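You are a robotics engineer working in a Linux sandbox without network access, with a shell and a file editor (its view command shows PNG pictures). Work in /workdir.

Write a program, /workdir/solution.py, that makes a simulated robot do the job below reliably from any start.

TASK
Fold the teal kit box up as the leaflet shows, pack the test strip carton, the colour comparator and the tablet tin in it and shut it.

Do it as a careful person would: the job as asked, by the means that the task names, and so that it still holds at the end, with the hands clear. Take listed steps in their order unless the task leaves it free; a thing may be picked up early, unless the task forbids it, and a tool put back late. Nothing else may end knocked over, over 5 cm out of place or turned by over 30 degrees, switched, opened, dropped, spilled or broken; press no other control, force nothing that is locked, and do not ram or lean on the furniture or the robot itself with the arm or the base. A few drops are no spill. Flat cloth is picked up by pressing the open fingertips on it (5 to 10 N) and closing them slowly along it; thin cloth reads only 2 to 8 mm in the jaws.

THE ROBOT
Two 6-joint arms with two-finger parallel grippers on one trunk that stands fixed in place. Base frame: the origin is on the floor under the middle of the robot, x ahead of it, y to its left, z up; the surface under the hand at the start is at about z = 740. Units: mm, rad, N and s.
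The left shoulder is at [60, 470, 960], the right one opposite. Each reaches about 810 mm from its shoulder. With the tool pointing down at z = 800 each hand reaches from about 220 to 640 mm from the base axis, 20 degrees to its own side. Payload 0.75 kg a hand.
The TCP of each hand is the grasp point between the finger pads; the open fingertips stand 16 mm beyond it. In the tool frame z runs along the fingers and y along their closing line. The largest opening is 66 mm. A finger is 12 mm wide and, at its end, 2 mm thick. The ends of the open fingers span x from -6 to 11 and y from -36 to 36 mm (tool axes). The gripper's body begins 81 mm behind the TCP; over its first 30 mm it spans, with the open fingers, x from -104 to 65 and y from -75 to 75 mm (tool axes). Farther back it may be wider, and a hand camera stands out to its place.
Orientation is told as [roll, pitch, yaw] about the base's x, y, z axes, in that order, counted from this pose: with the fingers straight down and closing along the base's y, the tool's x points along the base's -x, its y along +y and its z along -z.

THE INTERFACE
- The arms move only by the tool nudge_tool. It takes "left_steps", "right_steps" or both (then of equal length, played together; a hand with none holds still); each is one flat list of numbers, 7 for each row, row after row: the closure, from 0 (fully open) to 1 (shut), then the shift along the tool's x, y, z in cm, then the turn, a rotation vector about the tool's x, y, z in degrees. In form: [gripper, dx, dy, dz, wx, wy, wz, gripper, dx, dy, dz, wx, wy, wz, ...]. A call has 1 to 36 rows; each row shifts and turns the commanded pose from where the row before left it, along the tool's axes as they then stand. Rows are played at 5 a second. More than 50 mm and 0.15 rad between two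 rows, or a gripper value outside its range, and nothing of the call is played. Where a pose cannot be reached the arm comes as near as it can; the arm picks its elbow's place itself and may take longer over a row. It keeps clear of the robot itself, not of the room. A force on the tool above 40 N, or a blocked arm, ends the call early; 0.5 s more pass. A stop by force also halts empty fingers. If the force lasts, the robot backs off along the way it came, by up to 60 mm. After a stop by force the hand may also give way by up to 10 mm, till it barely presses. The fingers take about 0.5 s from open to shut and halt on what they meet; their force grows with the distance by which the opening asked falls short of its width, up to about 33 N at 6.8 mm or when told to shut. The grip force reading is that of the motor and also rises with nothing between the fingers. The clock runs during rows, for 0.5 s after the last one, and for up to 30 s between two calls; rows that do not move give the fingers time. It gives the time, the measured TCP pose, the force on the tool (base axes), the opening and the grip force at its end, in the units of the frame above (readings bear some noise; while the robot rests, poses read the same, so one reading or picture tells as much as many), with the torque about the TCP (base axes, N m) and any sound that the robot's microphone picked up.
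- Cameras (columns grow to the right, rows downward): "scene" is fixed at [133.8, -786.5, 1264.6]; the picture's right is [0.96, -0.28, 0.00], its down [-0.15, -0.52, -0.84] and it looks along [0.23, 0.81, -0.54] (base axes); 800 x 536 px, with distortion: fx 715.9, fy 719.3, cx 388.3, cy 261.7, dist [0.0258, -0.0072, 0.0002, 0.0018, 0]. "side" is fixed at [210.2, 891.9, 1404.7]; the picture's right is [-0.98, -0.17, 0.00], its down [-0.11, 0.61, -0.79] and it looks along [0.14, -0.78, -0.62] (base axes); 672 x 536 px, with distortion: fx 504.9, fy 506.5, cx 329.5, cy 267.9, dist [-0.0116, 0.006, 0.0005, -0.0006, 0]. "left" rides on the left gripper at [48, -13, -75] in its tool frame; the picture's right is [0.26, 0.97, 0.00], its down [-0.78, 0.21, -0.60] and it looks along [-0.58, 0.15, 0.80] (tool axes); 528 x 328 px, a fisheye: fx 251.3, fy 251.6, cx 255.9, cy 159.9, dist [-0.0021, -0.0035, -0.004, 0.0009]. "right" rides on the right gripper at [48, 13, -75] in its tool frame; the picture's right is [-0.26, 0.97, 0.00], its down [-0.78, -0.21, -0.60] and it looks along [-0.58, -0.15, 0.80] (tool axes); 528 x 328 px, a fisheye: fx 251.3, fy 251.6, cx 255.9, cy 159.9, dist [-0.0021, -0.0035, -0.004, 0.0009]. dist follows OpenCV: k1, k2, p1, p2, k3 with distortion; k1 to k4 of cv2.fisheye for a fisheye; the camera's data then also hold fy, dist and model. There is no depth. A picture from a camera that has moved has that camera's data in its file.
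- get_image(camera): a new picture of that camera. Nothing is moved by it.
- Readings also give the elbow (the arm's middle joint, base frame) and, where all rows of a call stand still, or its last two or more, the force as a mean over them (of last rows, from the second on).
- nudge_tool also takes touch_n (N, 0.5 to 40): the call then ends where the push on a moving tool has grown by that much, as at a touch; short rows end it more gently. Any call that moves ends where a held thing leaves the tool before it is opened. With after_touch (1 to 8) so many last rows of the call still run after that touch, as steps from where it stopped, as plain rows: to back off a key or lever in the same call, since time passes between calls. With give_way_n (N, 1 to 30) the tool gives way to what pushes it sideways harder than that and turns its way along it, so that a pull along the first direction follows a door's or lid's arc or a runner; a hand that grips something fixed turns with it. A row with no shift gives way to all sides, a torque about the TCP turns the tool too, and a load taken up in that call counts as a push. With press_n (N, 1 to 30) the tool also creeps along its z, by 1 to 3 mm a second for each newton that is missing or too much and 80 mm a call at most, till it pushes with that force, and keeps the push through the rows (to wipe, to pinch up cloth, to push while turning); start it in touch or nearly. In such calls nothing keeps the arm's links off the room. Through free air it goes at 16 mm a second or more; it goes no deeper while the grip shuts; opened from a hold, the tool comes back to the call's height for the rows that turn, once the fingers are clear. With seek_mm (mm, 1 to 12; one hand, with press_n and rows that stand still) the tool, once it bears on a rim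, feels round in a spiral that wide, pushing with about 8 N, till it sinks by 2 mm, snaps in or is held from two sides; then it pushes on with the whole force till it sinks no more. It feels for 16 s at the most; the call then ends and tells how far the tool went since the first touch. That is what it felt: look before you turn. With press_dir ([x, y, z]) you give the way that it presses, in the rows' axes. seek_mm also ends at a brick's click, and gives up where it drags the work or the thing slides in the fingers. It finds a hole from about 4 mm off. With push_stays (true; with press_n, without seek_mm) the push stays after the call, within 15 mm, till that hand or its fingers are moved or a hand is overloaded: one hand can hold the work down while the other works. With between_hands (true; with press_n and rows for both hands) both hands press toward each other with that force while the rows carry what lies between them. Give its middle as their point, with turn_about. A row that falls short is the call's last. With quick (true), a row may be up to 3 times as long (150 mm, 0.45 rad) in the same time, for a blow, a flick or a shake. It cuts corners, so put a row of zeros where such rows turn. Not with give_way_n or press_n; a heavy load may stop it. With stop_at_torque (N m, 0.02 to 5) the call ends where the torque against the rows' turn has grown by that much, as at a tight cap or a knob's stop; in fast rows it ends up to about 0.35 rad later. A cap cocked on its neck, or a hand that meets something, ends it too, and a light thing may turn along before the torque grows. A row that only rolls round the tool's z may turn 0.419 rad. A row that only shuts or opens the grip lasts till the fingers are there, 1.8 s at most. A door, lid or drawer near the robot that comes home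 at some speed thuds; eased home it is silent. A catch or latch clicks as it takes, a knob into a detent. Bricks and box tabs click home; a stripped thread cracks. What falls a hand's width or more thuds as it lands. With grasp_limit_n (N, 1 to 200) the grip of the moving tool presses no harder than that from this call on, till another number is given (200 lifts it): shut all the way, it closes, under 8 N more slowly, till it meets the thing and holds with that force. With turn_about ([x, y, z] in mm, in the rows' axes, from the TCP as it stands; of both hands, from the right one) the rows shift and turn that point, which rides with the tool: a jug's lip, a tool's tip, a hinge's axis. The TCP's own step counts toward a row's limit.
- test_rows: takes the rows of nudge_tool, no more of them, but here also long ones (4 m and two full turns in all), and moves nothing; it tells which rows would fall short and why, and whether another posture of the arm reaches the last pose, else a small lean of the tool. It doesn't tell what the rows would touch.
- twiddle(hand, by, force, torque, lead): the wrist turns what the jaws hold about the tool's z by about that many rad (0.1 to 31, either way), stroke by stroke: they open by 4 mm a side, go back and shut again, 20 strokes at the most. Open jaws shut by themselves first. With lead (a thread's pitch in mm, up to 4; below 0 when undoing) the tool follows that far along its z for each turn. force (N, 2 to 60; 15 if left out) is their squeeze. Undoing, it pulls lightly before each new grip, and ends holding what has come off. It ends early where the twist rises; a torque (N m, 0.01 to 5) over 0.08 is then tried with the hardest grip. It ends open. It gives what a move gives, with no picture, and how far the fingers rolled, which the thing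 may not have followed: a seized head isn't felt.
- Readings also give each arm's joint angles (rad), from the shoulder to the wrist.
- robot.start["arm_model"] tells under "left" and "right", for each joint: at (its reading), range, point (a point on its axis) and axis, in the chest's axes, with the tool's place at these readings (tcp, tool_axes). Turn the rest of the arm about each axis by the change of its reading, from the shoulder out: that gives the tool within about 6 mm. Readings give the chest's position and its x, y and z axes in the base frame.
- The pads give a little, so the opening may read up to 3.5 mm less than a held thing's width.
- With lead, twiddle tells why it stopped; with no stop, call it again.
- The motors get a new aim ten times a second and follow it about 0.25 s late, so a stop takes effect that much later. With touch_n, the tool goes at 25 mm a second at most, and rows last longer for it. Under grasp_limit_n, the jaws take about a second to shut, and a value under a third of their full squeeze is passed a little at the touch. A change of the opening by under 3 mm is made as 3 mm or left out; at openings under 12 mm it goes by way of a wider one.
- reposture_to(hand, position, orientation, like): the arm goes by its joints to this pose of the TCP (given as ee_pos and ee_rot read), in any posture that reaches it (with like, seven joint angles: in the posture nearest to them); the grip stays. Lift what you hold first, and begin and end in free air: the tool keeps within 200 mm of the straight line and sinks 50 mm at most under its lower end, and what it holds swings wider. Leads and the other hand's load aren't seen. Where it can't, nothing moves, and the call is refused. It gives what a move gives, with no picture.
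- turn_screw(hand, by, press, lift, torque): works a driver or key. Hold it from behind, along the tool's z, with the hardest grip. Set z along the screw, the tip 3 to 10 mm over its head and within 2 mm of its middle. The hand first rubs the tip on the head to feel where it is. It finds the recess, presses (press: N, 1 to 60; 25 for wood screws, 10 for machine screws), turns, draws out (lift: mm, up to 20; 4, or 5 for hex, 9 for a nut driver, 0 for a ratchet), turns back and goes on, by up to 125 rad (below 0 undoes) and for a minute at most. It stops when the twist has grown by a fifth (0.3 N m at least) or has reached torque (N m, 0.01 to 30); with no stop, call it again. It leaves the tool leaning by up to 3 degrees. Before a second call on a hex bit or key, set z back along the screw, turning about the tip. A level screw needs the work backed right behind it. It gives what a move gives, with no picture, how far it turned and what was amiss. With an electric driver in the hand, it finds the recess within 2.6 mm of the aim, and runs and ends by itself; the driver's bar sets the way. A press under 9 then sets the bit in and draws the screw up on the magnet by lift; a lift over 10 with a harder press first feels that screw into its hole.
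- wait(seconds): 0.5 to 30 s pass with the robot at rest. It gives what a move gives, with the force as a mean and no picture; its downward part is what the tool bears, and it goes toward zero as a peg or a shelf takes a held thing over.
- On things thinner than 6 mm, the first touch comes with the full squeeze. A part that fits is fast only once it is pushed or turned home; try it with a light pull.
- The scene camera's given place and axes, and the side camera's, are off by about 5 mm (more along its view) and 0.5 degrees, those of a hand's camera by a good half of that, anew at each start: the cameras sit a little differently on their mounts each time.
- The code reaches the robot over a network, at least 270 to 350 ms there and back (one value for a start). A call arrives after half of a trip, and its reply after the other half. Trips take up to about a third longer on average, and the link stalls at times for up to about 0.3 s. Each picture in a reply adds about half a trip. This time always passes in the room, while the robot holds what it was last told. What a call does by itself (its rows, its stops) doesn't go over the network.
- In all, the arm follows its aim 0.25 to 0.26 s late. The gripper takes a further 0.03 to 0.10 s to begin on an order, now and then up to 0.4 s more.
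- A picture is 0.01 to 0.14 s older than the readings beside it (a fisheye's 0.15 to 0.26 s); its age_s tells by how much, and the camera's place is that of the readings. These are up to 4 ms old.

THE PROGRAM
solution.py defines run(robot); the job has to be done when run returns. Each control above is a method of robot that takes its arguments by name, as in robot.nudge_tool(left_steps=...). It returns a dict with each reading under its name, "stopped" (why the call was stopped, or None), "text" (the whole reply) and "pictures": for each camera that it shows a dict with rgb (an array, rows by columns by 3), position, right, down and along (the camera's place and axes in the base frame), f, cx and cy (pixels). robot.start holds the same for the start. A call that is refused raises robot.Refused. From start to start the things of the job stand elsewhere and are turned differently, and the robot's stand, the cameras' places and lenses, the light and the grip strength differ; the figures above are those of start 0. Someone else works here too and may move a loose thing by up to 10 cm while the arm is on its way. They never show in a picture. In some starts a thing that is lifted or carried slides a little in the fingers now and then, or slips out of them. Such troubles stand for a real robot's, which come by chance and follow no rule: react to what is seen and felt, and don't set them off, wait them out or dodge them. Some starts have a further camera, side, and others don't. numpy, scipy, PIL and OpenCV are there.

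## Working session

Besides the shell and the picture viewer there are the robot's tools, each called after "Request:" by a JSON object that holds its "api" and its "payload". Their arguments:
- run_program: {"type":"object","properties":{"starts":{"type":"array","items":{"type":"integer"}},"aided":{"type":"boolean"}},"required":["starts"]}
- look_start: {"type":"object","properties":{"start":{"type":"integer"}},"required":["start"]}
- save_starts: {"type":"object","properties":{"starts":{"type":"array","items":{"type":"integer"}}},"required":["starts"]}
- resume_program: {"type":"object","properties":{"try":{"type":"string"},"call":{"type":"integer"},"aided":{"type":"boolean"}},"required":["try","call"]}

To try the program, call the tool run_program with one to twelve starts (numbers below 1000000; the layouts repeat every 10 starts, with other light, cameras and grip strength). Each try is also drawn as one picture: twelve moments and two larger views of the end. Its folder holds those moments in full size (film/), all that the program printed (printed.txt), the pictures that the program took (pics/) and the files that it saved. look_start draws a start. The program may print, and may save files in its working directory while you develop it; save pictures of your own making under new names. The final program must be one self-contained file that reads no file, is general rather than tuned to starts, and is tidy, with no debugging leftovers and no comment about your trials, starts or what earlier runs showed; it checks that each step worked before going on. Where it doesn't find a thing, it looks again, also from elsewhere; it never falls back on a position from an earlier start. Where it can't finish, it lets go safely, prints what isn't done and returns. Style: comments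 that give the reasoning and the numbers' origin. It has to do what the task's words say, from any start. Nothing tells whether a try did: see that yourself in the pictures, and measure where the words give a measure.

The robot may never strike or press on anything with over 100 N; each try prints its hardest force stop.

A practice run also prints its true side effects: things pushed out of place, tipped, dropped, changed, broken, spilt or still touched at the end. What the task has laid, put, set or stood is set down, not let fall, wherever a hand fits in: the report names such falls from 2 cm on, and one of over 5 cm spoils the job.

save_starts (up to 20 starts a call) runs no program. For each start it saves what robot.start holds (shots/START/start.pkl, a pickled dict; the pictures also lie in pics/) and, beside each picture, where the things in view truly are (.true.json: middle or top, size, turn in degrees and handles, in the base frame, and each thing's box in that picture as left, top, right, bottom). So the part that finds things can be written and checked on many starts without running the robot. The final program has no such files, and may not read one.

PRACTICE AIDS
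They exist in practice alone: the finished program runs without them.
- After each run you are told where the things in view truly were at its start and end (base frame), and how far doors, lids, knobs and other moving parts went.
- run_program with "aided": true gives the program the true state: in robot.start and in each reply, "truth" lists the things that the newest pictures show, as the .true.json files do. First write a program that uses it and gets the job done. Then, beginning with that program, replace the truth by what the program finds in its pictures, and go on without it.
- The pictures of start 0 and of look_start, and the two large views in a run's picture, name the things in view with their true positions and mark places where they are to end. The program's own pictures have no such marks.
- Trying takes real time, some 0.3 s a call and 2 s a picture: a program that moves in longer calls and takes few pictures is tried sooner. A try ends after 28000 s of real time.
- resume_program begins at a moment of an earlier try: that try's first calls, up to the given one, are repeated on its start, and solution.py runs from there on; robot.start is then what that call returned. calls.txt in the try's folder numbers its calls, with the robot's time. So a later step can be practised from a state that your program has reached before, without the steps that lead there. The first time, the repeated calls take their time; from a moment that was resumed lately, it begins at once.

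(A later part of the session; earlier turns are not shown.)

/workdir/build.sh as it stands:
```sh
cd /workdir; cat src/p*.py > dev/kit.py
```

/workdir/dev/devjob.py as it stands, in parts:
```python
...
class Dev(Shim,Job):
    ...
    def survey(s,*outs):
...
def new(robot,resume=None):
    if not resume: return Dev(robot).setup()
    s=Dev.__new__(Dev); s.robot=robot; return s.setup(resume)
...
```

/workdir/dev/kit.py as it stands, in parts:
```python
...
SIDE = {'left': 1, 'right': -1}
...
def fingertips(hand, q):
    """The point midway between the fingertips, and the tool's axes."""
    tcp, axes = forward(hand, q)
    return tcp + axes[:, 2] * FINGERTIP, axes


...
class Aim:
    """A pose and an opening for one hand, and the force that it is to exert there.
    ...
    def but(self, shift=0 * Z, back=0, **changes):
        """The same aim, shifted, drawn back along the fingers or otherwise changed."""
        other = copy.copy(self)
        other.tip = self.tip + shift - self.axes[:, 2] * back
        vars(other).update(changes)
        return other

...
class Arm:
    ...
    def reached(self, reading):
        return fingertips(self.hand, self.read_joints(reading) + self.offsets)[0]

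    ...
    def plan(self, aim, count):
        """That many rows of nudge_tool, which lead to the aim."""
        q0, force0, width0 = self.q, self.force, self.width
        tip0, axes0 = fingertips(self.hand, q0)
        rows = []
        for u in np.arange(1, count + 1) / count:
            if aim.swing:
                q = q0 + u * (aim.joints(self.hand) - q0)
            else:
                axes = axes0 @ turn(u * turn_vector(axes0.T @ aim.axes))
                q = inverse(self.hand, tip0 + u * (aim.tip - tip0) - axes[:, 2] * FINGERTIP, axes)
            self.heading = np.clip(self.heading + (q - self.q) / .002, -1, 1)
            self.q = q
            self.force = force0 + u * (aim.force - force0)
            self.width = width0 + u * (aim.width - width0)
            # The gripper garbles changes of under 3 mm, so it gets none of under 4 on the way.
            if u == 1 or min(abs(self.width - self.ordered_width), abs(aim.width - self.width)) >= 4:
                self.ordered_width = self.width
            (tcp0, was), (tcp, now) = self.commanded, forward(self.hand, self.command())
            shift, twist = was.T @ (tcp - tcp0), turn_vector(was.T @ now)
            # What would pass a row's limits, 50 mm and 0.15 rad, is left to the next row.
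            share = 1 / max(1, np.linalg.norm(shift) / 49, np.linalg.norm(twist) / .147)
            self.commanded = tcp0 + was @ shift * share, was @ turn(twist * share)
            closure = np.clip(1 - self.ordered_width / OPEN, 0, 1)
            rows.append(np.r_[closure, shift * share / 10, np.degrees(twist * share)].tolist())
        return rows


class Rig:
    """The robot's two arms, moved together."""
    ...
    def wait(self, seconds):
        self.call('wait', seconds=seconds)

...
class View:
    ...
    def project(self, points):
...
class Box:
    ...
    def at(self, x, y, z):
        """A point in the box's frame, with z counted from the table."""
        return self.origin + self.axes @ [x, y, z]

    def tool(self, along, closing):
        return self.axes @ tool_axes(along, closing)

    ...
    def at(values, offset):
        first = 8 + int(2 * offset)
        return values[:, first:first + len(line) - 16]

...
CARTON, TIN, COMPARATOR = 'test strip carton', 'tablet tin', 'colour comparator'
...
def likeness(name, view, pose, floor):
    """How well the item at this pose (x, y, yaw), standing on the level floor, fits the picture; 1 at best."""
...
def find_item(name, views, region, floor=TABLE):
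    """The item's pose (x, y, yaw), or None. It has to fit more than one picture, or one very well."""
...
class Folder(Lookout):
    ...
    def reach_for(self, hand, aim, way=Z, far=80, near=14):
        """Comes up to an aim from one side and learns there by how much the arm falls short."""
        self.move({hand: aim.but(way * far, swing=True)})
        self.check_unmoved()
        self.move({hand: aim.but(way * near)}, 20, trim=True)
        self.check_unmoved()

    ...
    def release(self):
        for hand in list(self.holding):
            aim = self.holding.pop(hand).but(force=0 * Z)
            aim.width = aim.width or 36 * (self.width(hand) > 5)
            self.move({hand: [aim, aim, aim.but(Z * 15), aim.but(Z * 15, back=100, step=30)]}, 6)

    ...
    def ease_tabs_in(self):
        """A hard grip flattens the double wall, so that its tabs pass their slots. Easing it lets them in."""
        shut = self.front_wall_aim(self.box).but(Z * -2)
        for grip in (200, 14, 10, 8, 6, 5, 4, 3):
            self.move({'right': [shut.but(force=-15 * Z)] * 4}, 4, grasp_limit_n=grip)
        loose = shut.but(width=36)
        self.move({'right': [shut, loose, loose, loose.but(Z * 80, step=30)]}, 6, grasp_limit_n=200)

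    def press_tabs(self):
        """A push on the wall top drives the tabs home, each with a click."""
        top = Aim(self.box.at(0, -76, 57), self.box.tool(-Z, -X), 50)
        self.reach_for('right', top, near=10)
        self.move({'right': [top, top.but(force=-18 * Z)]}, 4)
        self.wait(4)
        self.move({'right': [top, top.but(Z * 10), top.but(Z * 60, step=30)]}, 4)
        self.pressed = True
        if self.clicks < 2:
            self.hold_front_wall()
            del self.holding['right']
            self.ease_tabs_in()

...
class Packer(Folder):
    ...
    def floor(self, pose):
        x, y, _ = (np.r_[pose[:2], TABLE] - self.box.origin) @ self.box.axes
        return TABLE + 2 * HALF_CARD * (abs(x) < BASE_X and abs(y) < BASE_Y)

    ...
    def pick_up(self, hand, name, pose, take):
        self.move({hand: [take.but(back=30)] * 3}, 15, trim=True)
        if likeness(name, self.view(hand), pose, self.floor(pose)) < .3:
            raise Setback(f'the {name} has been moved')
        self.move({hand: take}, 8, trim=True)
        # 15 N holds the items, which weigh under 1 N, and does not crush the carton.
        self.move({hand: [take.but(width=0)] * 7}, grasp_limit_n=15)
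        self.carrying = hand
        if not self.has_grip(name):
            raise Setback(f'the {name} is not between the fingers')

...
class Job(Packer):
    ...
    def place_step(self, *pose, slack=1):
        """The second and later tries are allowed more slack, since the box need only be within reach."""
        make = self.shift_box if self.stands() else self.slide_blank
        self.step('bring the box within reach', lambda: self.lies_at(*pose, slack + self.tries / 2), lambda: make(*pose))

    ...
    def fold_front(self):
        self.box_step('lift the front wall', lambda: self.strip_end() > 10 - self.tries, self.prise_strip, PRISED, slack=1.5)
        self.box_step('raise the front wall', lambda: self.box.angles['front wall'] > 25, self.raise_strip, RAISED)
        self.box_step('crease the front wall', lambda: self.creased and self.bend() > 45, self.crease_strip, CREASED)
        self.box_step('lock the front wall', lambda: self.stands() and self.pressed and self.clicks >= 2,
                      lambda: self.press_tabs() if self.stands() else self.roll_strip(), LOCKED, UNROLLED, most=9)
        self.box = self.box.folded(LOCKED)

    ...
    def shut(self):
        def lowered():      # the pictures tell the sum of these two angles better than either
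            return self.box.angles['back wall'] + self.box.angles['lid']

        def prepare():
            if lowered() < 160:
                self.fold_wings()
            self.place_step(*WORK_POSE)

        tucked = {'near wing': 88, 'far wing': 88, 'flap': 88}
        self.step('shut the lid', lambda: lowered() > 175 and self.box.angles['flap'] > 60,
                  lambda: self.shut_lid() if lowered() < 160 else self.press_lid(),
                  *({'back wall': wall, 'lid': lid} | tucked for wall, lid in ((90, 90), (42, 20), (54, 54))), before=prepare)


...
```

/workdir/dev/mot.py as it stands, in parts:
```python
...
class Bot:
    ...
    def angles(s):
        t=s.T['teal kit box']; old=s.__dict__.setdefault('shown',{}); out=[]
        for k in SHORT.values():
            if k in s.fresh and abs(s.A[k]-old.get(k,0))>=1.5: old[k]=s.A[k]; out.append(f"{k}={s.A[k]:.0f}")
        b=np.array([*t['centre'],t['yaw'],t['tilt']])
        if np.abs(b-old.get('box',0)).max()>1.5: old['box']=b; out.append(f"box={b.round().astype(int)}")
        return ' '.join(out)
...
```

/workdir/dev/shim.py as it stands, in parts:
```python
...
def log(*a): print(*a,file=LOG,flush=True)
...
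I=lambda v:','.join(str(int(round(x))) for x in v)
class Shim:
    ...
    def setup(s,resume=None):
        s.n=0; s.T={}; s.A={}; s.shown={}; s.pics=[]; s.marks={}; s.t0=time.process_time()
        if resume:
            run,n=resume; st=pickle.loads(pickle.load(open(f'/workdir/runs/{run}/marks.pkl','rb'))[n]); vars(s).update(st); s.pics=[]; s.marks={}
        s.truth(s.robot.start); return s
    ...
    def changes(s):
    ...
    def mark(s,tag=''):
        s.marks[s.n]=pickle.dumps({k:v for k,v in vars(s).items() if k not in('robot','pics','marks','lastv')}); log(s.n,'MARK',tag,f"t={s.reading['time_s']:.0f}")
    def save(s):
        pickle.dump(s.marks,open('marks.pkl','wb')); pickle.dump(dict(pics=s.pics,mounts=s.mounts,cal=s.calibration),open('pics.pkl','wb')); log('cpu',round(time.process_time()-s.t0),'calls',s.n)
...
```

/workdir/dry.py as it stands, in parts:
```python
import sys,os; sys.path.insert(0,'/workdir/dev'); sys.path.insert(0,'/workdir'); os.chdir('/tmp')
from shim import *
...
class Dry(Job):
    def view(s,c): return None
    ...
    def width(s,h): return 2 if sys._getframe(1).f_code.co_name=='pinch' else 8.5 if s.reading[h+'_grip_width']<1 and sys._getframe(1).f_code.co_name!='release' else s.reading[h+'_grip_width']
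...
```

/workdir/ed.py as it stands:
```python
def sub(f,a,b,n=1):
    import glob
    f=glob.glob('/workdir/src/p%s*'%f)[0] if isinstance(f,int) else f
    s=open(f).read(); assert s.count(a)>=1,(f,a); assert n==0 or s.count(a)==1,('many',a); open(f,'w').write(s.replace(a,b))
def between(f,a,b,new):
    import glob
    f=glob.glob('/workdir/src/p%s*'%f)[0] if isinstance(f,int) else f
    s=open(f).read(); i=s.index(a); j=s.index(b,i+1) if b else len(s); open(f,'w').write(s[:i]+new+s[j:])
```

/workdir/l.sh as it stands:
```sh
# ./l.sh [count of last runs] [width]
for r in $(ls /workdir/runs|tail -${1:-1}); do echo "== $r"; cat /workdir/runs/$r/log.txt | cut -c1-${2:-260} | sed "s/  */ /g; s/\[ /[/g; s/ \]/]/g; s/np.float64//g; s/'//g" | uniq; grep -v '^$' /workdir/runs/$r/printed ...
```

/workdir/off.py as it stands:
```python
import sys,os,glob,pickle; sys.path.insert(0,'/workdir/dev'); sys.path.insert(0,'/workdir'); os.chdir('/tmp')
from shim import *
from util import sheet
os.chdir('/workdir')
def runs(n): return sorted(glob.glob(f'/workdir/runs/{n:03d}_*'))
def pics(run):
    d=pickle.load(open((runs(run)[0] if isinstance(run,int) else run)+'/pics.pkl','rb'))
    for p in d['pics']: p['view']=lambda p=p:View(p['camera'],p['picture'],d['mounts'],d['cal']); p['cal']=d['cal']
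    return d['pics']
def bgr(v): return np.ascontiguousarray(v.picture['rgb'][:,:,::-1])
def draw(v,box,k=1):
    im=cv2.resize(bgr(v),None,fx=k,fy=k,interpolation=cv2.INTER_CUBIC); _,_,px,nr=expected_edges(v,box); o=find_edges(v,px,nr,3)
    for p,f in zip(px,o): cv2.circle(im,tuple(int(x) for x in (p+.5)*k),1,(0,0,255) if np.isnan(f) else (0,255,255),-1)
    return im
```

View /workdir/v/a.png

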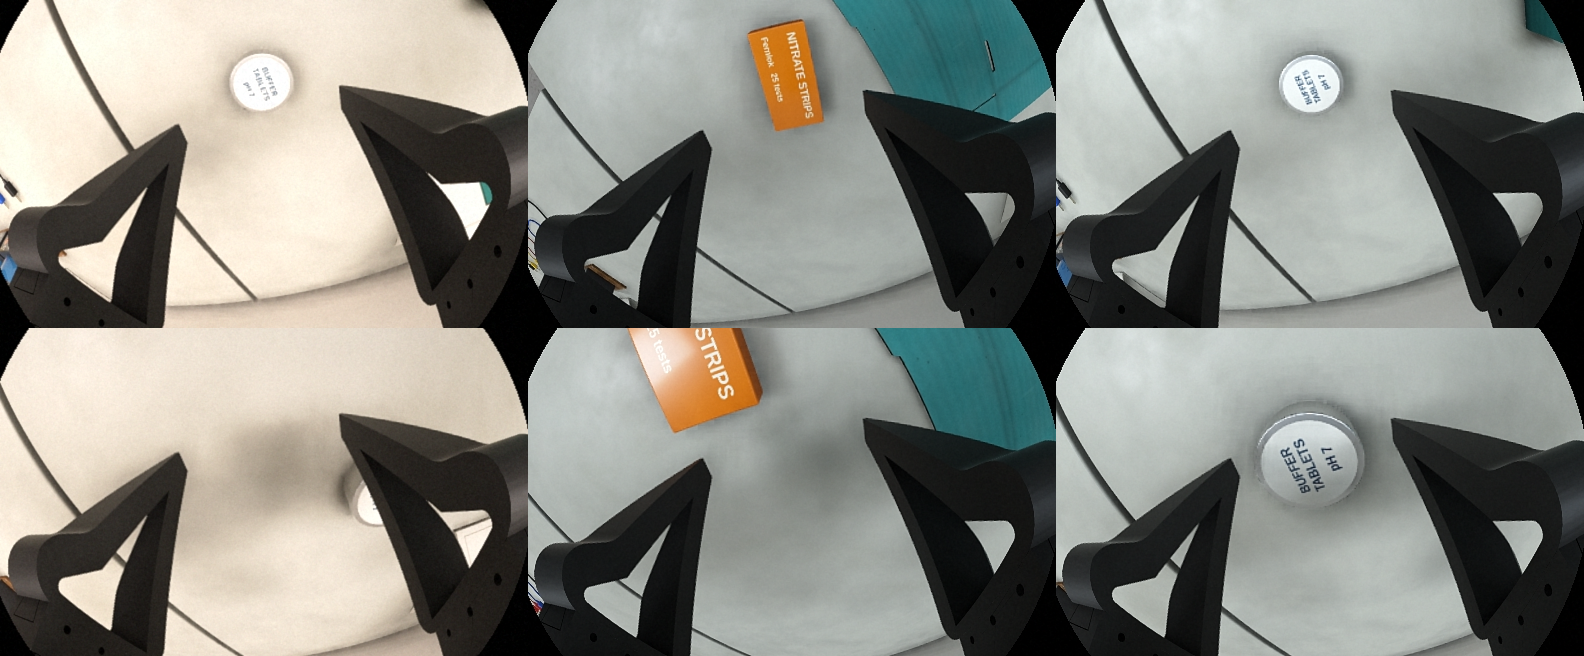

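```bash
cd /workdir && cat > t2.py <<'E'
from off import *
for r in runs(58)+runs(54):
    P=pics(r); o=[]
    for i,p in enumerate(P):
        if p['camera']=='scene' or p['box'] is None: continue
        v=p['view'](); tip,ax=fingertips(v.camera,v.q+p['cal'][UNKNOWNS[v.camera][:6]])
        if tip[2]>790 or i<20: continue
        w=P[i-1]['view'](); name=min(SIZE,key=lambda n:np.linalg.norm(P[i-1]['T'][n]['centre']-tip))
        pose=find_item(name,[P[i-2]['view'](),w],(tip[0]-60,tip[0]+60,tip[1]-60,tip[1]+60))
        o.append(f'{name[-3:]} {likeness(name,v,pose,TABLE):.2f}/{likeness(name,w,pose,TABLE):.2f}')
    print(r[-7:],*o)
E
python3 t2.py; sed -n '/^321/,/^394/p' runs/058_start27/log.txt | cut -c1-150
```

```text
start20 ton 0.98/0.97 tor 0.97/0.97 tin 0.56/0.93
start21 tor 0.99/0.98 ton 0.93/0.84 tor 0.94/0.94 tin 0.77/0.87
start23 ton 0.97/0.96 tin 0.40/0.89 ton 0.98/0.97 tor 0.94/0.93 tin 0.68/0.90
start24 ton 0.96/0.97 tor 0.99/0.98 ton 0.97/0.98 tor 0.96/0.97 tin 0.84/0.96
start25 tin 0.33/0.86 ton 0.98/1.00 tor 0.92/0.93 tin -0.17/0.87 tin 0.36/0.85
start26 ton 0.11/0.99 ton 0.98/0.99 tin 0.61/0.97 ton 0.98/1.00 tor 0.98/0.98 tin 0.31/0.94 tin 0.93/0.96
start27 ton 0.98/0.99 tor 0.98/0.97 ton 0.97/1.00 tor 0.93/0.95 tin 0.85/0.96
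start28 tor 0.94/0.95 ton 0.98/1.01 tor 0.95/0.96 tin 0.52/0.96
start10 ton 0.99/0.99 tor 0.97/0.97 tin 0.76/0.93
start11 tor 0.99/0.98 ton 0.96/0.96 tor 0.94/0.97 tin 0.51/0.91
start15 tin 0.57/0.92 ton 0.97/0.99 tor 0.94/0.95 tin 0.62/0.91
start18 tor 0.98/0.96
321 survey 365,1,-6 err 1,0,0 RBE=97/88 FW=17/18 WT=70/63 IW=4/9
332   STOP stopped in row 34 (right hand): the force on the tool passed its limit at 40 N (the readings are fro
332 LET GO Setback('stopped in row 34 (right hand): the force on the tool passed its limit at 40 N (the readings are from
338 survey 364,2,-5 err 0,0,0 LS=79/79 RS=79/78 RBE=97/88 FW=52/51 WT=5/54 IW=96/47
365 survey 367,3,-5 err 0,0,0 LS=88/89 RS=90/89 RBE=97/88 FW=87/90 WT=103/78 IW=85/101
370   NOTE heard click, click
376 survey 368,4,-4 err 0,1,0 LS=88/89 RS=90/89 RBE=97/88 FW=88/90 WT=103/82 IW=85/97
  RETRIED lock the front wall 3
376 MARK fold_front t=1080
394 survey 369,5,-4 err 0,0,0 RBE=97/88 BW=39/38 LID=-0/-0
```

```bash
cd /workdir && python3 - <<'E'
from ed import *
sub(6,'''        if likeness(name, self.view(hand), pose, self.floor(pose)) < .3:
''','''        # The tin's rim is faint in the hand's shadow.
        if likeness(name, self.view(hand), pose, self.floor(pose)) < (.1 if name == TIN else .5):
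''')
sub(7,"self.box.angles['flap'] > 60","self.box.angles['flap'] > 45")
E
sh build.sh; cat > solution.py <<'E'
import sys; sys.path.insert(0,'/workdir/dev')
from devjob import *
class J(Dev):
    def roll_strip(s):
        s.mark('roll'); s.verbose=2; super().roll_strip()
    def call(s,c,**a):
        r=super().call(c,**a)
        if s.verbose>1 and c=='nudge_tool':
            f=s.box.axes.T@r['right_contact_force']; log('    rows',len(a.get('right_steps',[]))//7,'F',I(f))
        return r
    def move(s,*a,**k):
        try: Rig.move(s,*a,**k)
        finally:
            if s.verbose>1:
                s.view('scene'); arm=s.arms['right']; B=s.box.axes; p=arm.reached(s.reading)
                log(s.n,sys._getframe(1).f_code.co_name,'p',I(B.T@(p-s.box.origin)),'e',I(B.T@(p-fingertips('right',arm.q)[0])),'w',round(s.width('right')),s.changes())
def run(robot):
    s=J.__new__(J); s.robot=robot; s.setup(('058_start27',267)); s.verbose=0; s.tries=0
    try: s.fold_front()
    except (Setback,Unfinished) as e: log(e)
    finally: s.save()
E
grep MARK runs/058_start27/log.txt
```

```text
29 MARK calibrate t=68
94 MARK clear_table t=186
182 MARK fold_sides t=476
267 MARK fold_ears t=756
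376 MARK fold_front t=1080
455 MARK fold_lid t=1326
539 MARK pack_items t=1506
572 MARK shut t=1591
```

Request:
{"api": "resume_program", "payload": {"try": "058_start27", "call": 267, "aided": true}}

```text
start 27: the program ran to its end; ended at 1144 s after 177 calls; force stops 0; side effects: none; picture: runs/059_start27/film.png
truly, at the start (base frame, mm): teal kit box middle [390.0, -102.0, 741.0], turned -8.0 degrees; test strip carton middle [604.0, -270.0, 750.0], turned 143.0 degrees; teal kit box inside top [390.0, -100.0, 743.0], turned -8.0 degrees; colour comparator middle [507.0, 349.0, 751.0], turned -95.0 degrees; tablet tin middle [379.0, -441.0, 750.0], turned -24.0 degrees; teal kit box back wall middle [405.0, 5.0, 741.0], turned to -0.0 degrees (shut 90.0, open 0.0); teal kit box left back ear middle [278.0, 23.0, 741.0], turned to 0.0 degrees (shut 90.0, open 0.0); teal kit box left lid wing middle [304.0, 127.0, 741.0], turned to 0.0 degrees (shut 90.0, open 0.0); teal kit box lid middle [420.0, 107.0, 741.0], turned to 0.0 degrees (shut 90.0, open 0.0); teal kit box left side middle [263.0, -84.0, 741.0], turned to 0.0 degrees (shut 90.0, open 0.0); teal kit box inner wall middle [366.0, -268.0, 741.0], turned to -0.0 degrees (shut 90.0, open 0.0); teal kit box wall top middle [370.0, -239.0, 741.0], turned to -0.0 degrees (shut 90.0, open 0.0); teal kit box lid flap middle [434.0, 205.0, 741.0], turned to 0.0 degrees (shut 90.0, open 0.0); teal kit box front wall middle [374.0, -209.0, 741.0], turned to -0.0 degrees (shut 90.0, open 0.0); teal kit box right back ear middle [532.0, -14.0, 741.0], turned to 0.0 degrees (shut 90.0, open 0.0); teal kit box right lid wing middle [537.0, 94.0, 741.0], turned to 0.0 degrees (shut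 90.0, open 0.0)
truly, at the end (base frame, mm): teal kit box middle [358.0, 4.0, 742.0], turned -5.0 degrees; test strip carton middle [502.0, -325.0, 750.0], turned 180.0 degrees; teal kit box inside top [358.0, 6.0, 743.0], turned -5.0 degrees; colour comparator middle [501.0, 446.0, 751.0], turned 0.0 degrees; tablet tin middle [379.0, -441.0, 750.0], turned -24.0 degrees; teal kit box wall top middle [351.0, -74.0, 795.0], turned to 82.2 degrees (shut 90.0, open 0.0); teal kit box front wall middle [351.0, -77.0, 768.0], turned to 89.5 degrees (shut 90.0, open 0.0); teal kit box inner wall middle [351.0, -70.0, 769.0], turned to 97.0 degrees (shut 90.0, open 0.0); teal kit box left back ear middle [293.0, 90.0, 769.0], turned to 87.2 degrees (shut 90.0, open 0.0); teal kit box left front ear middle [279.0, -67.0, 769.0], turned to 89.6 degrees (shut 90.0, open 0.0); teal kit box right back ear middle [438.0, 77.0, 769.0], turned to 87.9 degrees (shut 90.0, open 0.0); teal kit box back wall middle [368.0, 112.0, 741.0], turned to -0.0 degrees (shut 90.0, open 0.0); teal kit box lid middle [378.0, 215.0, 741.0], turned to 0.0 degrees (shut 90.0, open 0.0); teal kit box left lid wing middle [261.0, 229.0, 742.0], turned to 0.2 degrees (shut 90.0, open 0.0); teal kit box left side middle [257.0, 14.0, 768.0], turned to 88.9 degrees (shut 90.0, open 0.0); teal kit box right side middle [460.0, -5.0, 768.0], turned to 88.9 degrees (shut 90.0, open 0.0)
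truly, parts that move: teal kit box back wall turns from 90 (shut) to 0 (open) degrees: -0 at the start, -0.6 to 0.2 on the way, -0 at the end; teal kit box left back ear turns from 90 (shut) to 0 (open) degrees: 0 at the start, 0 to 147.4 on the way, 87.2 at the end; teal kit box left lid wing turns from 90 (shut) to 0 (open) degrees: 0 at the start, 0 to 0.3 on the way, 0.2 at the end; teal kit box lid turns from 90 (shut) to 0 (open) degrees: 0 at the start, -0.2 to 0 on the way, 0 at the end; teal kit box left side turns from 90 (shut) to 0 (open) degrees: 0 at the start, -0.1 to 133.2 on the way, 88.9 at the end; teal kit box inner wall turns from 90 (shut) to 0 (open) degrees: -0 at the start, -0 to 110.7 on the way, 97 at the end; teal kit box wall top turns from 90 (shut) to 0 (open) degrees: -0 at the start, -0 to 103.6 on the way, 82.2 at the end; teal kit box lid flap turns from 90 (shut) to 0 (open) degrees: 0 at the start, 0 to 0.3 on the way, 0.3 at the end
```

```bash
cd /workdir && ./l.sh 1 170 | head -70
```

```text
== 059_start27
284 survey 365,0,-6 err 0,0,0 RBE=97/88 FW=2/0 WT=3/4 IW=11/13
304 survey 364,3,-5 err 0,1,1 RBE=97/88 FW=34/33 WT=-7/5 IW=24/13
321 survey 365,2,-5 err 0,0,1 RBE=97/88 FW=16/17 WT=69/60 IW=5/13
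321 MARK roll t=920
 rows 0 F 3,3,-1
323 reach_for p 6,-144,231 e -7,4,1 w 0 IW=13 WT=60 FW=17
 rows 0 F 2,4,-2
326 reach_for p 6,-144,231 e -7,4,1 w 0 
 rows 0 F 2,3,-2
329 hold_down p 6,-143,232 e -7,4,2 w 0 
 rows 32 F 2,2,2
331 roll_strip p -4,-136,35 e 0,0,0 w 66 
 rows 13 F -1,-2,-8
333 roll_strip p 2,-90,47 e 0,0,0 w 66 FW=42
 rows 7 F 2,-2,2
335 roll_strip p 2,-75,68 e 0,0,0 w 66 FW=72
 rows 4 F 1,-1,2
337 roll_strip p 1,-71,73 e 0,0,0 w 66 WT=57 FW=83 LFE=93 RFE=94
 rows 4 F -4,-9,5
339 roll_strip p 4,-71,55 e 0,0,0 w 66 FW=80 LFE=88 RFE=89
 rows 34 F 6,5,2
341 roll_strip p 2,-76,23 e 2,-1,6 w 17 LS=88 IW=87 WT=80 FW=89 RS=88
 rows 4 F 7,5,4
343 roll_strip p 2,-77,23 e 2,0,7 w 14 IW=96 WT=75
 rows 3 F -4,-9,2
346 roll_strip p -9,-72,22 e 0,0,0 w 30 IW=102 WT=72
 rows 3 F -4,-8,4
348 roll_strip p 0,-68,13 e 0,2,-2 w 30 IW=83
 rows 5 F 5,7,-4
350 roll_strip p 1,-78,12 e 1,-1,-4 w 8 IW=110
 rows 8 F 5,7,7
353 ease_tabs_in p 1,-78,12 e 1,0,-4 w 8 
 rows 4 F 5,9,7
355 ease_tabs_in p 1,-79,13 e 1,-1,-3 w 8 
 rows 4 F 5,7,7
357 ease_tabs_in p 1,-79,13 e 1,-1,-3 w 8 
 rows 4 F 6,7,8
359 ease_tabs_in p 0,-79,13 e 0,-1,-3 w 8 
 rows 4 F 4,8,7
361 ease_tabs_in p 0,-79,13 e 0,-1,-3 w 8 
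 rows 4 F 5,7,7
363 ease_tabs_in p 1,-79,13 e 1,-1,-3 w 8 
 rows 4 F 4,7,7
365 ease_tabs_in p 0,-79,13 e 0,-1,-3 w 8 
 rows 4 F 4,6,7
367 ease_tabs_in p 0,-79,13 e 0,-1,-3 w 8 
 rows 10 F 0,-2,-4
369 ease_tabs_in p 0,-77,93 e 0,1,-3 w 36 WT=70
 rows 0 F 0,0,-4
371 release p 0,-76,94 e 0,2,-2 w 36 LS=81 IW=63 WT=48 FW=51 LFE=86 RS=81 RFE=86
 rows 32 F 5,7,0
373 look_from p 8,-146,227 e -6,3,-3 w 0 
376 survey 366,2,-5 err 0,0,1 LS=81/81 RS=81/81 RBE=97/88 FW=52/51 WT=11/48 IW=97/63
376 MARK roll t=1022
 rows 0 F 3,5,0
378 reach_for p 8,-148,229 e -5,2,-1 w 0 
 rows 0 F 2,4,0
381 reach_for p 8,-148,229 e -5,2,-1 w 0 
 rows 0 F 2,3,-1
384 hold_down p 8,-148,229 e -5,2,-1 w 0 
 rows 32 F 1,2,3
386 roll_strip p 1,-135,37 e 0,0,0 w 66 
 rows 14 F -1,-2,-6
388 roll_strip p 0,-82,54 e 0,0,0 w 66 LS=79 IW=56 WT=51 LFE=83 RS=78 RFE=89
 rows 6 F 0,-1,2
390 roll_strip p -1,-75,68 e 0,0,0 w 66 WT=43 FW=72 LFE=93 RFE=95
 rows 3 F -1,-1,2
392 roll_strip p 1,-72,72 e 0,0,0 w 66 WT=39 FW=81 LFE=100 RFE=103
 rows 4 F -4,-6,5
```

```bash
cd /workdir && ./l.sh 1 170 | tail -n +71 | grep -v rows; cat > t2.py <<'E'
from off import *
P=[p for p in pics(59) if p['camera']=='scene' and p['n'] in(339,341,343,346,348,350,367,369)]
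S=[]
for p in P:
    v=p['view'](); b=Box(*p['box']); c=v.project(b.at(0,-70,35)).astype(int); im=bgr(v)[c[1]-70:c[1]+60,c[0]-110:c[0]+110]; im=cv2.resize(im,None,fx=1.8,fy=1.8,interpolation=cv2.INTER_CUBIC); cv2.putText(im,str(p['n']),(5,20),0,.6,(0,0,255),2); S.append(im)
cv2.imwrite('v/a.png',np.vstack([np.hstack(S[:4]),np.hstack(S[4:8])]))
E
python3 t2.py
```

```text
394 roll_strip p 6,-70,57 e 0,0,0 w 66 
395 STOP stopped in row 11 (right hand): the held thing left the tool; the commanded pose is now the measured
397 move p 3,-63,43 e 0,0,0 w 57 IW=64 WT=37 FW=79 LFE=96 RS=81 RFE=99 box=[359,2,741,-5,0]
399 move p 3,-73,27 e 3,2,9 w 15 LS=88 IW=104 WT=64 FW=89 LFE=90 RS=88
400 roll_strip p 3,-73,27 e 3,2,9 w 15 
402 roll_strip p 3,-76,26 e 3,1,10 w 8 IW=111 WT=69
405 ease_tabs_in p 3,-76,26 e 3,2,10 w 8 
407 ease_tabs_in p 4,-76,26 e 4,2,10 w 9 IW=105 WT=75
409 ease_tabs_in p 3,-76,22 e 3,2,6 w 9 
411 ease_tabs_in p 3,-76,21 e 3,2,5 w 9 IW=102 WT=78
413 ease_tabs_in p 2,-76,19 e 2,2,3 w 9 
415 ease_tabs_in p 2,-76,18 e 2,2,2 w 9 
417 ease_tabs_in p 1,-76,16 e 1,2,0 w 9 
419 ease_tabs_in p 1,-76,15 e 1,2,-1 w 9 
421 ease_tabs_in p -2,-81,92 e -2,-3,-4 w 36 IW=100
423 release p -2,-81,94 e -2,-3,-2 w 36 
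425 look_from p 12,-153,225 e -2,-4,-5 w 0 
428 survey 366,5,-5 err 0,0,0 LS=88/89 RS=90/89 RFE=88/99 RBE=97/88 FW=87/90 WT=103/79 IW=85/100
430 reach_for p -1,-81,133 e -1,-5,-4 w 50 
433 reach_for p 1,-79,64 e 0,0,0 w 50 
435 NOTE heard click, click
436 press_tabs p 1,-77,57 e 1,-1,0 w 50 WT=81
439 press_tabs p 0,-76,114 e 0,0,-3 w 50 IW=97
441 look_from p 11,-149,228 e -2,0,-2 w 0 
444 survey 367,6,-5 err 1,1,0 LS=88/89 RS=90/89 RFE=88/99 RBE=97/88 FW=87/90 WT=103/82 IW=85/97
 RETRIED lock the front wall 3
cpu 22 calls 444
```

View /workdir/v/a.png

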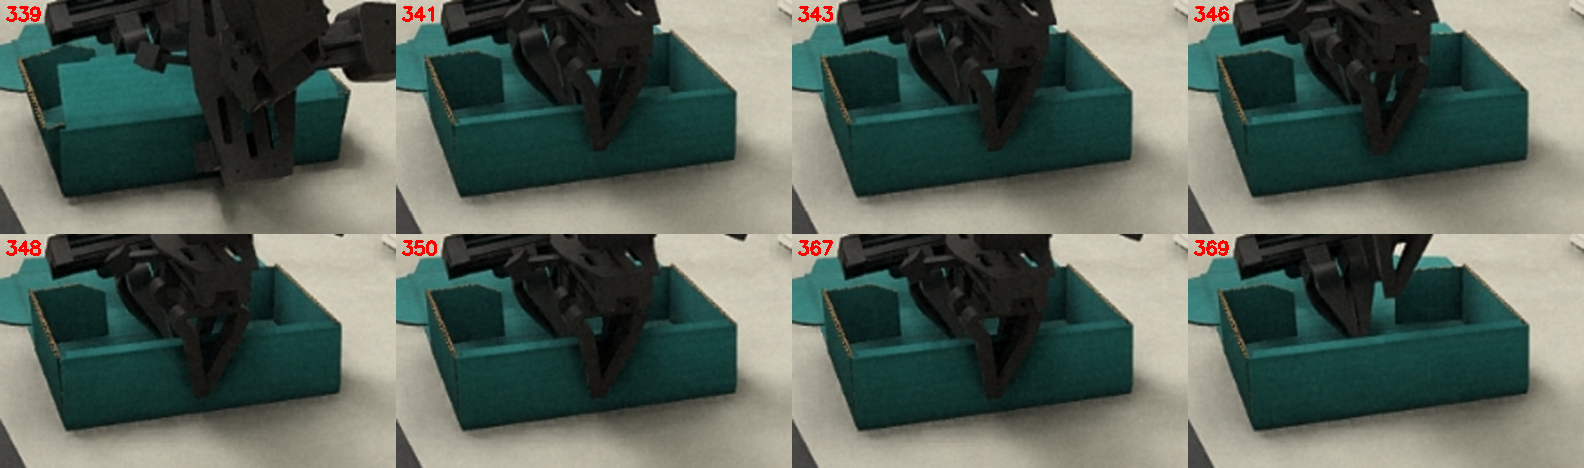

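```bash
cd /workdir && cat > solution.py <<'E'
import sys; sys.path.insert(0,'/workdir/dev')
from devjob import *
def run(robot):
    s=new(robot,('059_start27',376)); s.verbose=0; s.tries=0
    def st(tag):
        s.view('scene'); B=s.box.axes; p=s.arms['right'].reached(s.reading); log(s.n,tag,'p',np.round(B.T@(p-s.box.origin),1),'F',I(B.T@s.reading['right_contact_force']),s.A['wall top'],s.A['inner wall'])
    try:
        s.roll_strip(); s.release(); s.survey(LOCKED,UNROLLED); s.mark()
        for y,f in ((-76,18),(-76,26),(-73,18),(-70,18),(-73,26)):
            top = Aim(s.box.at(0, y, 57), s.box.tool(-Z, -X), 50)
            s.reach_for('right', top, near=10)
            s.move({'right': [top, top.but(force=-f * Z)]}, 4); st(f'{y} {f}')
            s.wait(4); st('   held')
            s.move({'right': [top, top.but(Z * 10), top.but(Z * 60, step=30)]}, 4); st('   after')
    except (Setback,Unfinished) as e: log(e)
    finally: s.save()
E
```

```text
(no output)
```

Request:
{"api": "resume_program", "payload": {"try": "059_start27", "call": 376, "aided": true}}

```text
start 27: the program ran to its end; ended at 1187 s after 77 calls; force stops 0; side effects: none; picture: runs/060_start27/film.png
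truly, at the start (base frame, mm): teal kit box middle [390.0, -102.0, 741.0], turned -8.0 degrees; test strip carton middle [604.0, -270.0, 750.0], turned 143.0 degrees; teal kit box inside top [390.0, -100.0, 743.0], turned -8.0 degrees; colour comparator middle [507.0, 349.0, 751.0], turned -95.0 degrees; tablet tin middle [379.0, -441.0, 750.0], turned -24.0 degrees; teal kit box back wall middle [405.0, 5.0, 741.0], turned to -0.0 degrees (shut 90.0, open 0.0); teal kit box left back ear middle [278.0, 23.0, 741.0], turned to 0.0 degrees (shut 90.0, open 0.0); teal kit box left lid wing middle [304.0, 127.0, 741.0], turned to 0.0 degrees (shut 90.0, open 0.0); teal kit box lid middle [420.0, 107.0, 741.0], turned to 0.0 degrees (shut 90.0, open 0.0); teal kit box left side middle [263.0, -84.0, 741.0], turned to 0.0 degrees (shut 90.0, open 0.0); teal kit box inner wall middle [366.0, -268.0, 741.0], turned to -0.0 degrees (shut 90.0, open 0.0); teal kit box wall top middle [370.0, -239.0, 741.0], turned to -0.0 degrees (shut 90.0, open 0.0); teal kit box lid flap middle [434.0, 205.0, 741.0], turned to 0.0 degrees (shut 90.0, open 0.0); teal kit box front wall middle [374.0, -209.0, 741.0], turned to -0.0 degrees (shut 90.0, open 0.0); teal kit box right back ear middle [532.0, -14.0, 741.0], turned to 0.0 degrees (shut 90.0, open 0.0); teal kit box right lid wing middle [537.0, 94.0, 741.0], turned to 0.0 degrees (shut 90.0, open 0.0)
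truly, at the end (base frame, mm): teal kit box middle [359.0, 1.0, 742.0], turned -6.0 degrees; test strip carton middle [502.0, -325.0, 750.0], turned 180.0 degrees; teal kit box inside top [359.0, 3.0, 743.0], turned -6.0 degrees; colour comparator middle [501.0, 446.0, 751.0], turned 0.0 degrees; tablet tin middle [379.0, -441.0, 750.0], turned -24.0 degrees; teal kit box wall top middle [351.0, -77.0, 795.0], turned to 87.3 degrees (shut 90.0, open 0.0); teal kit box inner wall middle [352.0, -73.0, 769.0], turned to 91.9 degrees (shut 90.0, open 0.0); teal kit box front wall middle [351.0, -80.0, 768.0], turned to 89.5 degrees (shut 90.0, open 0.0); teal kit box left front ear middle [279.0, -70.0, 768.0], turned to 89.6 degrees (shut 90.0, open 0.0); teal kit box right front ear middle [423.0, -84.0, 768.0], turned to 89.6 degrees (shut 90.0, open 0.0); teal kit box left side middle [257.0, 11.0, 768.0], turned to 89.1 degrees (shut 90.0, open 0.0); teal kit box right side middle [460.0, -9.0, 768.0], turned to 89.1 degrees (shut 90.0, open 0.0); teal kit box left back ear middle [294.0, 87.0, 768.0], turned to 87.2 degrees (shut 90.0, open 0.0); teal kit box right back ear middle [439.0, 73.0, 768.0], turned to 87.8 degrees (shut 90.0, open 0.0); teal kit box back wall middle [369.0, 109.0, 742.0], turned to -0.0 degrees (shut 90.0, open 0.0); teal kit box lid middle [379.0, 211.0, 741.0], turned to 0.0 degrees (shut 90.0, open 0.0)
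truly, parts that move: teal kit box back wall turns from 90 (shut) to 0 (open) degrees: -0 at the start, -0.1 to 0.1 on the way, -0 at the end; teal kit box left back ear turns from 90 (shut) to 0 (open) degrees: 0 at the start, 0 to 87.5 on the way, 87.2 at the end; teal kit box left lid wing turns from 90 (shut) to 0 (open) degrees: 0 at the start, 0 to 0.2 on the way, 0.2 at the end; teal kit box lid turns from 90 (shut) to 0 (open) degrees: 0 at the start, -0.1 to 0.1 on the way, 0 at the end; teal kit box left side turns from 90 (shut) to 0 (open) degrees: 0 at the start, 0 to 89.1 on the way, 89.1 at the end; teal kit box inner wall turns from 90 (shut) to 0 (open) degrees: -0 at the start, -0 to 115.7 on the way, 91.9 at the end; teal kit box wall top turns from 90 (shut) to 0 (open) degrees: -0 at the start, -0 to 103.6 on the way, 87.3 at the end; teal kit box lid flap turns from 90 (shut) to 0 (open) degrees: 0 at the start, 0 to 0 on the way, 0 at the end
```

```bash
cd /workdir && ./l.sh 1 170
```

```text
== 060_start27
403 survey 367,2,-5 err 1,0,1 LS=88/88 RS=89/88 RBE=97/88 FW=87/90 WT=103/71 IW=84/108
403 MARK t=1099
408 NOTE heard click, click
409 -76 18 p [-4.1 -74.5 57.4] F -2,1,20 80.8 98.4
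411 held p [-4.1 -74.9 57.4] F 0,0,19 80.8 98.4
413 after p [-2.7 -72.9 119.] F -1,0,-5 80.8 98.3
419 -76 26 p [-0.8 -78.5 57.] F -3,-3,29 81.2 97.9
421 held p [-0.7 -78.5 56.9] F -3,-3,30 82.5 96.7
423 after p [0. -78.2 116.6] F -1,0,-4 82.7 96.5
429 -73 18 p [0.7 -69.2 57.1] F 0,0,21 83.0 96.2
431 held p [0.7 -69. 56.8] F 0,-2,21 85.1 94.1
433 after p [-2.1 -69.1 112.9] F 0,-1,-4 85.0 94.2
439 -70 18 p [0.2 -70.9 57.] F 3,3,22 85.6 93.6
441 held p [0.1 -71. 56.8] F 2,2,22 86.5 92.7
443 after p [-0.4 -70.1 116.8] F 0,0,-4 86.6 92.6
449 -73 26 p [-0.1 -68.6 57.] F 0,2,25 86.8 92.4
451 held p [-0.1 -68.6 56.9] F -1,1,25 87.3 91.9
453 after p [-2.1 -71.2 115.9] F -1,0,-4 87.3 91.9
cpu 6 calls 453
```

```bash
cd /workdir && python3 - <<'E'
from ed import *
sub(5,'''        for grip in (200, 14, 10, 8, 6, 5, 4, 3):
            self.move({'right': [shut.but(force=-15 * Z)] * 4}, 4, grasp_limit_n=grip)
''','''        for push, grip in enumerate((200, 14, 10, 8, 6, 5, 4, 3), 15):
            self.move({'right': [shut.but(force=-push * Z)] * 4}, 4, grasp_limit_n=grip)
''')
between(5,'    def press_tabs',"        self.pressed = True",'''    def press_tabs(self):
        """A push on the wall top drives the tabs home, each with a click; one on its inner edge levels it."""
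        for y in (-75, -71):
            top = Aim(self.box.at(0, y, 57), self.box.tool(-Z, -X), 50)
            self.reach_for('right', top, far=60, near=10)
            self.move({'right': [top, top.but(force=-21 * Z)]}, 4)
            self.wait(8)
            self.move({'right': [top, top.but(Z * 10), top.but(Z * 60, step=30)]}, 4)
''')
E
sh build.sh; cat > solution.py <<'E'
import sys; sys.path.insert(0,'/workdir/dev')
from devjob import *
class J(Dev):
    def call(s,c,**a):
        if c=='nudge_tool' and sys._getframe(3).f_code.co_name=='slide_blank' and len(a['left_steps'])>7*18:
            for i in range(0,len(a['left_steps']),28):
                r=super().call(c,**{k:v[i:i+28] for k,v in a.items()})
                log(i//7+4,*(f"{h[0]} {I(s.arms[h].reached(r))} F {I(r[h+'_contact_force'])}" for h in SIDE))
                if r['stopped']: break
            return r
        return super().call(c,**a)
def run(robot):
    s=J.__new__(J); s.robot=robot; s.setup(('058_start25',70)); s.verbose=0; s.tries=0
    try: s.place_step(431,-2,-8); s.place_step(340,-25,-8); s.place_step(365,-2,-5)
    except (Setback,Unfinished) as e: log(e)
    finally: s.save()
E
```

```text
(no output)
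```

Request:
{"api": "resume_program", "payload": {"try": "058_start25", "call": 70, "aided": true}}

```text
start 25: the program ran to its end; ended at 295 s after 92 calls; force stops 1, the hardest at 40 N; side effects: none; picture: runs/061_start25/film.png
truly, at the start (base frame, mm): teal kit box middle [428.0, 2.0, 741.0], turned 22.0 degrees; test strip carton middle [418.0, -370.0, 750.0], turned 155.0 degrees; teal kit box inside top [428.0, 4.0, 743.0], turned 22.0 degrees; colour comparator middle [411.0, 429.0, 751.0], turned 11.0 degrees; tablet tin middle [570.0, -250.0, 750.0], turned 2.0 degrees; teal kit box back wall middle [387.0, 102.0, 741.0], turned to -0.0 degrees (shut 90.0, open 0.0); teal kit box lid middle [348.0, 197.0, 741.0], turned to -0.0 degrees (shut 90.0, open 0.0); teal kit box left front ear middle [351.0, -146.0, 741.0], turned to -0.0 degrees (shut 90.0, open 0.0); teal kit box right back ear middle [506.0, 150.0, 741.0], turned to 0.0 degrees (shut 90.0, open 0.0); teal kit box right lid wing middle [456.0, 245.0, 741.0], turned to 0.0 degrees (shut 90.0, open 0.0); teal kit box wall top middle [481.0, -126.0, 741.0], turned to -0.0 degrees (shut 90.0, open 0.0); teal kit box inner wall middle [492.0, -153.0, 741.0], turned to -0.0 degrees (shut 90.0, open 0.0); teal kit box front wall middle [470.0, -98.0, 741.0], turned to -0.0 degrees (shut 90.0, open 0.0); teal kit box left back ear middle [269.0, 53.0, 741.0], turned to 0.0 degrees (shut 90.0, open 0.0); teal kit box left lid wing middle [238.0, 156.0, 741.0], turned to 0.0 degrees (shut 90.0, open 0.0); teal kit box left side middle [310.0, -47.0, 741.0], turned to 0.0 degrees (shut 90.0, open 0.0)
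truly, at the end (base frame, mm): teal kit box middle [364.0, 4.0, 742.0], turned -5.0 degrees; test strip carton middle [418.0, -370.0, 750.0], turned 155.0 degrees; teal kit box inside top [364.0, 6.0, 743.0], turned -5.0 degrees; colour comparator middle [411.0, 429.0, 751.0], turned 11.0 degrees; tablet tin middle [510.0, -318.0, 750.0], turned 2.0 degrees; teal kit box inner wall middle [349.0, -163.0, 742.0], turned to 0.0 degrees (shut 90.0, open 0.0); teal kit box back wall middle [374.0, 112.0, 742.0], turned to -0.0 degrees (shut 90.0, open 0.0); teal kit box wall top middle [352.0, -134.0, 742.0], turned to 0.0 degrees (shut 90.0, open 0.0); teal kit box front wall middle [355.0, -104.0, 741.0], turned to 0.0 degrees (shut 90.0, open 0.0); teal kit box left back ear middle [247.0, 123.0, 742.0], turned to 0.2 degrees (shut 90.0, open 0.0); teal kit box lid middle [383.0, 214.0, 741.0], turned to 0.0 degrees (shut 90.0, open 0.0); teal kit box left lid wing middle [267.0, 228.0, 742.0], turned to 0.5 degrees (shut 90.0, open 0.0); teal kit box left front ear middle [227.0, -92.0, 742.0], turned to 0.0 degrees (shut 90.0, open 0.0); teal kit box left side middle [237.0, 15.0, 742.0], turned to 0.2 degrees (shut 90.0, open 0.0); teal kit box right front ear middle [482.0, -115.0, 742.0], turned to 0.0 degrees (shut 90.0, open 0.0); teal kit box right back ear middle [502.0, 99.0, 742.0], turned to 0.2 degrees (shut 90.0, open 0.0)
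truly, parts that move: teal kit box back wall turns from 90 (shut) to 0 (open) degrees: -0 at the start, -0 to -0 on the way, -0 at the end; teal kit box lid turns from 90 (shut) to 0 (open) degrees: -0 at the start, -0 to -0 on the way, 0 at the end; teal kit box left front ear turns from 90 (shut) to 0 (open) degrees: -0 at the start, -0 to -0 on the way, 0 at the end; teal kit box right back ear turns from 90 (shut) to 0 (open) degrees: 0 at the start, 0 to 0.2 on the way, 0.2 at the end; teal kit box right lid wing turns from 90 (shut) to 0 (open) degrees: 0 at the start, 0 to 0.5 on the way, 0.5 at the end; teal kit box wall top turns from 90 (shut) to 0 (open) degrees: -0 at the start, -0 to -0 on the way, 0 at the end; teal kit box inner wall turns from 90 (shut) to 0 (open) degrees: -0 at the start, -0 to -0 on the way, 0 at the end; teal kit box front wall turns from 90 (shut) to 0 (open) degrees: -0 at the start, -0 to 0.2 on the way, 0 at the end
```

```bash
cd /workdir && ./l.sh 1 170
```

```text
== 061_start25
4 l 416,153,939 F 10,-8,0 r 434,-132,948 F -7,-9,-1
8 l 409,156,915 F 7,-6,1 r 442,-110,926 F -7,-8,-1
12 l 399,160,887 F 8,-6,0 r 447,-89,904 F -7,-9,-2
16 l 389,166,863 F 7,-5,-1 r 450,-70,876 F -9,-12,0
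20 l 374,174,839 F 7,-6,-2 r 451,-50,849 F -10,-12,-1
24 l 360,184,817 F 7,-6,-3 r 449,-32,819 F -8,-11,0
28 l 357,186,772 F 1,0,2 r 446,-30,770 F 1,0,3
32 l 357,186,759 F 2,0,3 r 446,-30,757 F 1,0,2
4 l 354,186,743 F 1,1,14 r 443,-27,743 F 5,5,11
8 l 354,186,743 F -6,6,20 r 443,-27,743 F -1,-6,18
12 l 359,185,743 F -17,6,23 r 441,-29,743 F 13,6,11
83 STOP stopped in row 3 (left hand): the force on the tool passed its limit at 40 N (the readings are from 
16 l 361,185,743 F -1,1,1 r 440,-29,743 F -5,-5,1
83 LET GO Setback(stopped in row 3 (left hand): the force on the tool passed its limit at 40 N (the readings are from a
89 survey 431,-2,20 err -1,-1,-1 
4 l 415,152,938 F 9,-7,0 r 430,-129,949 F -8,-8,-1
8 l 408,156,913 F 8,-6,0 r 436,-108,926 F -8,-9,-1
12 l 400,161,886 F 7,-6,-2 r 440,-86,902 F -9,-10,-2
16 l 389,166,861 F 8,-5,-2 r 444,-66,876 F -9,-10,-1
20 l 377,174,839 F 7,-6,-3 r 446,-48,848 F -10,-12,0
24 l 364,183,816 F 6,-6,-2 r 443,-31,820 F -10,-13,0
28 l 360,186,768 F 1,1,4 r 441,-28,769 F 2,1,4
32 l 360,187,755 F 1,0,3 r 440,-28,754 F 0,-2,4
4 l 360,185,743 F -6,6,7 r 443,-22,743 F -8,-11,4
8 l 361,185,743 F -6,3,17 r 443,-22,743 F 2,-2,11
12 l 369,184,743 F -14,4,15 r 436,-26,743 F 13,6,9
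16 l 390,189,743 F -13,3,14 r 432,-27,743 F 1,-6,9
20 l 408,192,743 F -15,5,16 r 430,-27,743 F 12,6,10
24 l 429,195,743 F -15,3,14 r 427,-27,743 F 12,8,10
28 l 449,195,743 F -15,6,15 r 424,-28,743 F 12,7,9
32 l 459,194,743 F -15,6,16 r 423,-28,743 F 11,7,9
111 survey 431,-8,2 err -1,0,0 
4 l 422,149,944 F 0,-1,3 r 427,-130,952 F -8,-7,-1
8 l 427,155,917 F 0,0,3 r 432,-109,929 F -9,-9,-2
12 l 429,161,892 F 2,0,2 r 436,-89,903 F -8,-9,-1
16 l 428,169,867 F 1,-1,3 r 436,-69,878 F -8,-10,0
20 l 427,178,843 F 0,-2,3 r 437,-51,851 F -7,-10,-1
24 l 423,188,819 F 0,0,3 r 434,-35,823 F -9,-12,0
28 l 423,189,771 F 1,-1,3 r 432,-32,772 F 1,1,2
32 l 423,190,757 F 1,-1,3 r 432,-33,757 F 1,1,3
126 survey 432,-1,-6 err -1,0,0 
 RETRIED bring the box within reach 3
4 l 431,150,944 F 1,-2,3 r 430,-134,952 F -7,-9,-2
8 l 438,157,918 F 1,-1,2 r 434,-110,929 F -8,-10,-1
12 l 446,166,893 F 1,0,3 r 436,-88,905 F -7,-9,-1
16 l 450,175,868 F 1,-2,3 r 437,-66,879 F -8,-11,-2
20 l 452,184,844 F 3,-1,2 r 436,-46,852 F -10,-12,-1
24 l 455,196,819 F 2,-1,3 r 434,-29,824 F -10,-13,0
28 l 456,199,770 F 1,0,3 r 430,-26,772 F 2,0,1
32 l 456,199,757 F 1,-1,3 r 430,-26,758 F 2,1,3
4 l 454,199,743 F 4,-1,9 r 430,-25,743 F 0,-2,8
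8 l 454,199,743 F 7,-1,15 r 430,-25,743 F 7,5,16
12 l 438,195,743 F 10,-1,10 r 413,-29,743 F 10,7,9
16 l 414,188,743 F 9,-1,9 r 388,-36,743 F 10,6,10
20 l 393,182,743 F 9,-1,9 r 365,-41,743 F 7,2,9
24 l 372,176,743 F 9,-1,7 r 343,-47,743 F 9,6,9
28 l 361,174,743 F 6,0,9 r 331,-50,743 F 8,5,9
147 survey 346,-24,-7 err -1,0,-1 
4 l 416,151,941 F 3,-2,2 r 413,-132,948 F 1,0,3
8 l 411,151,919 F 0,0,3 r 403,-115,924 F 1,0,3
12 l 405,155,893 F 3,-3,3 r 394,-98,900 F 1,-1,3
16 l 397,158,872 F 1,0,2 r 382,-83,877 F 2,0,3
20 l 388,163,849 F 1,-1,3 r 369,-69,854 F 0,-2,2
24 l 377,171,826 F 2,-2,2 r 355,-57,831 F 2,-1,3
28 l 368,176,799 F 1,-1,3 r 342,-48,800 F 1,0,2
32 l 368,176,756 F -1,1,3 r 343,-47,758 F 0,0,3
162 survey 366,3,-5 err -1,0,-1 
cpu 5 calls 162
```

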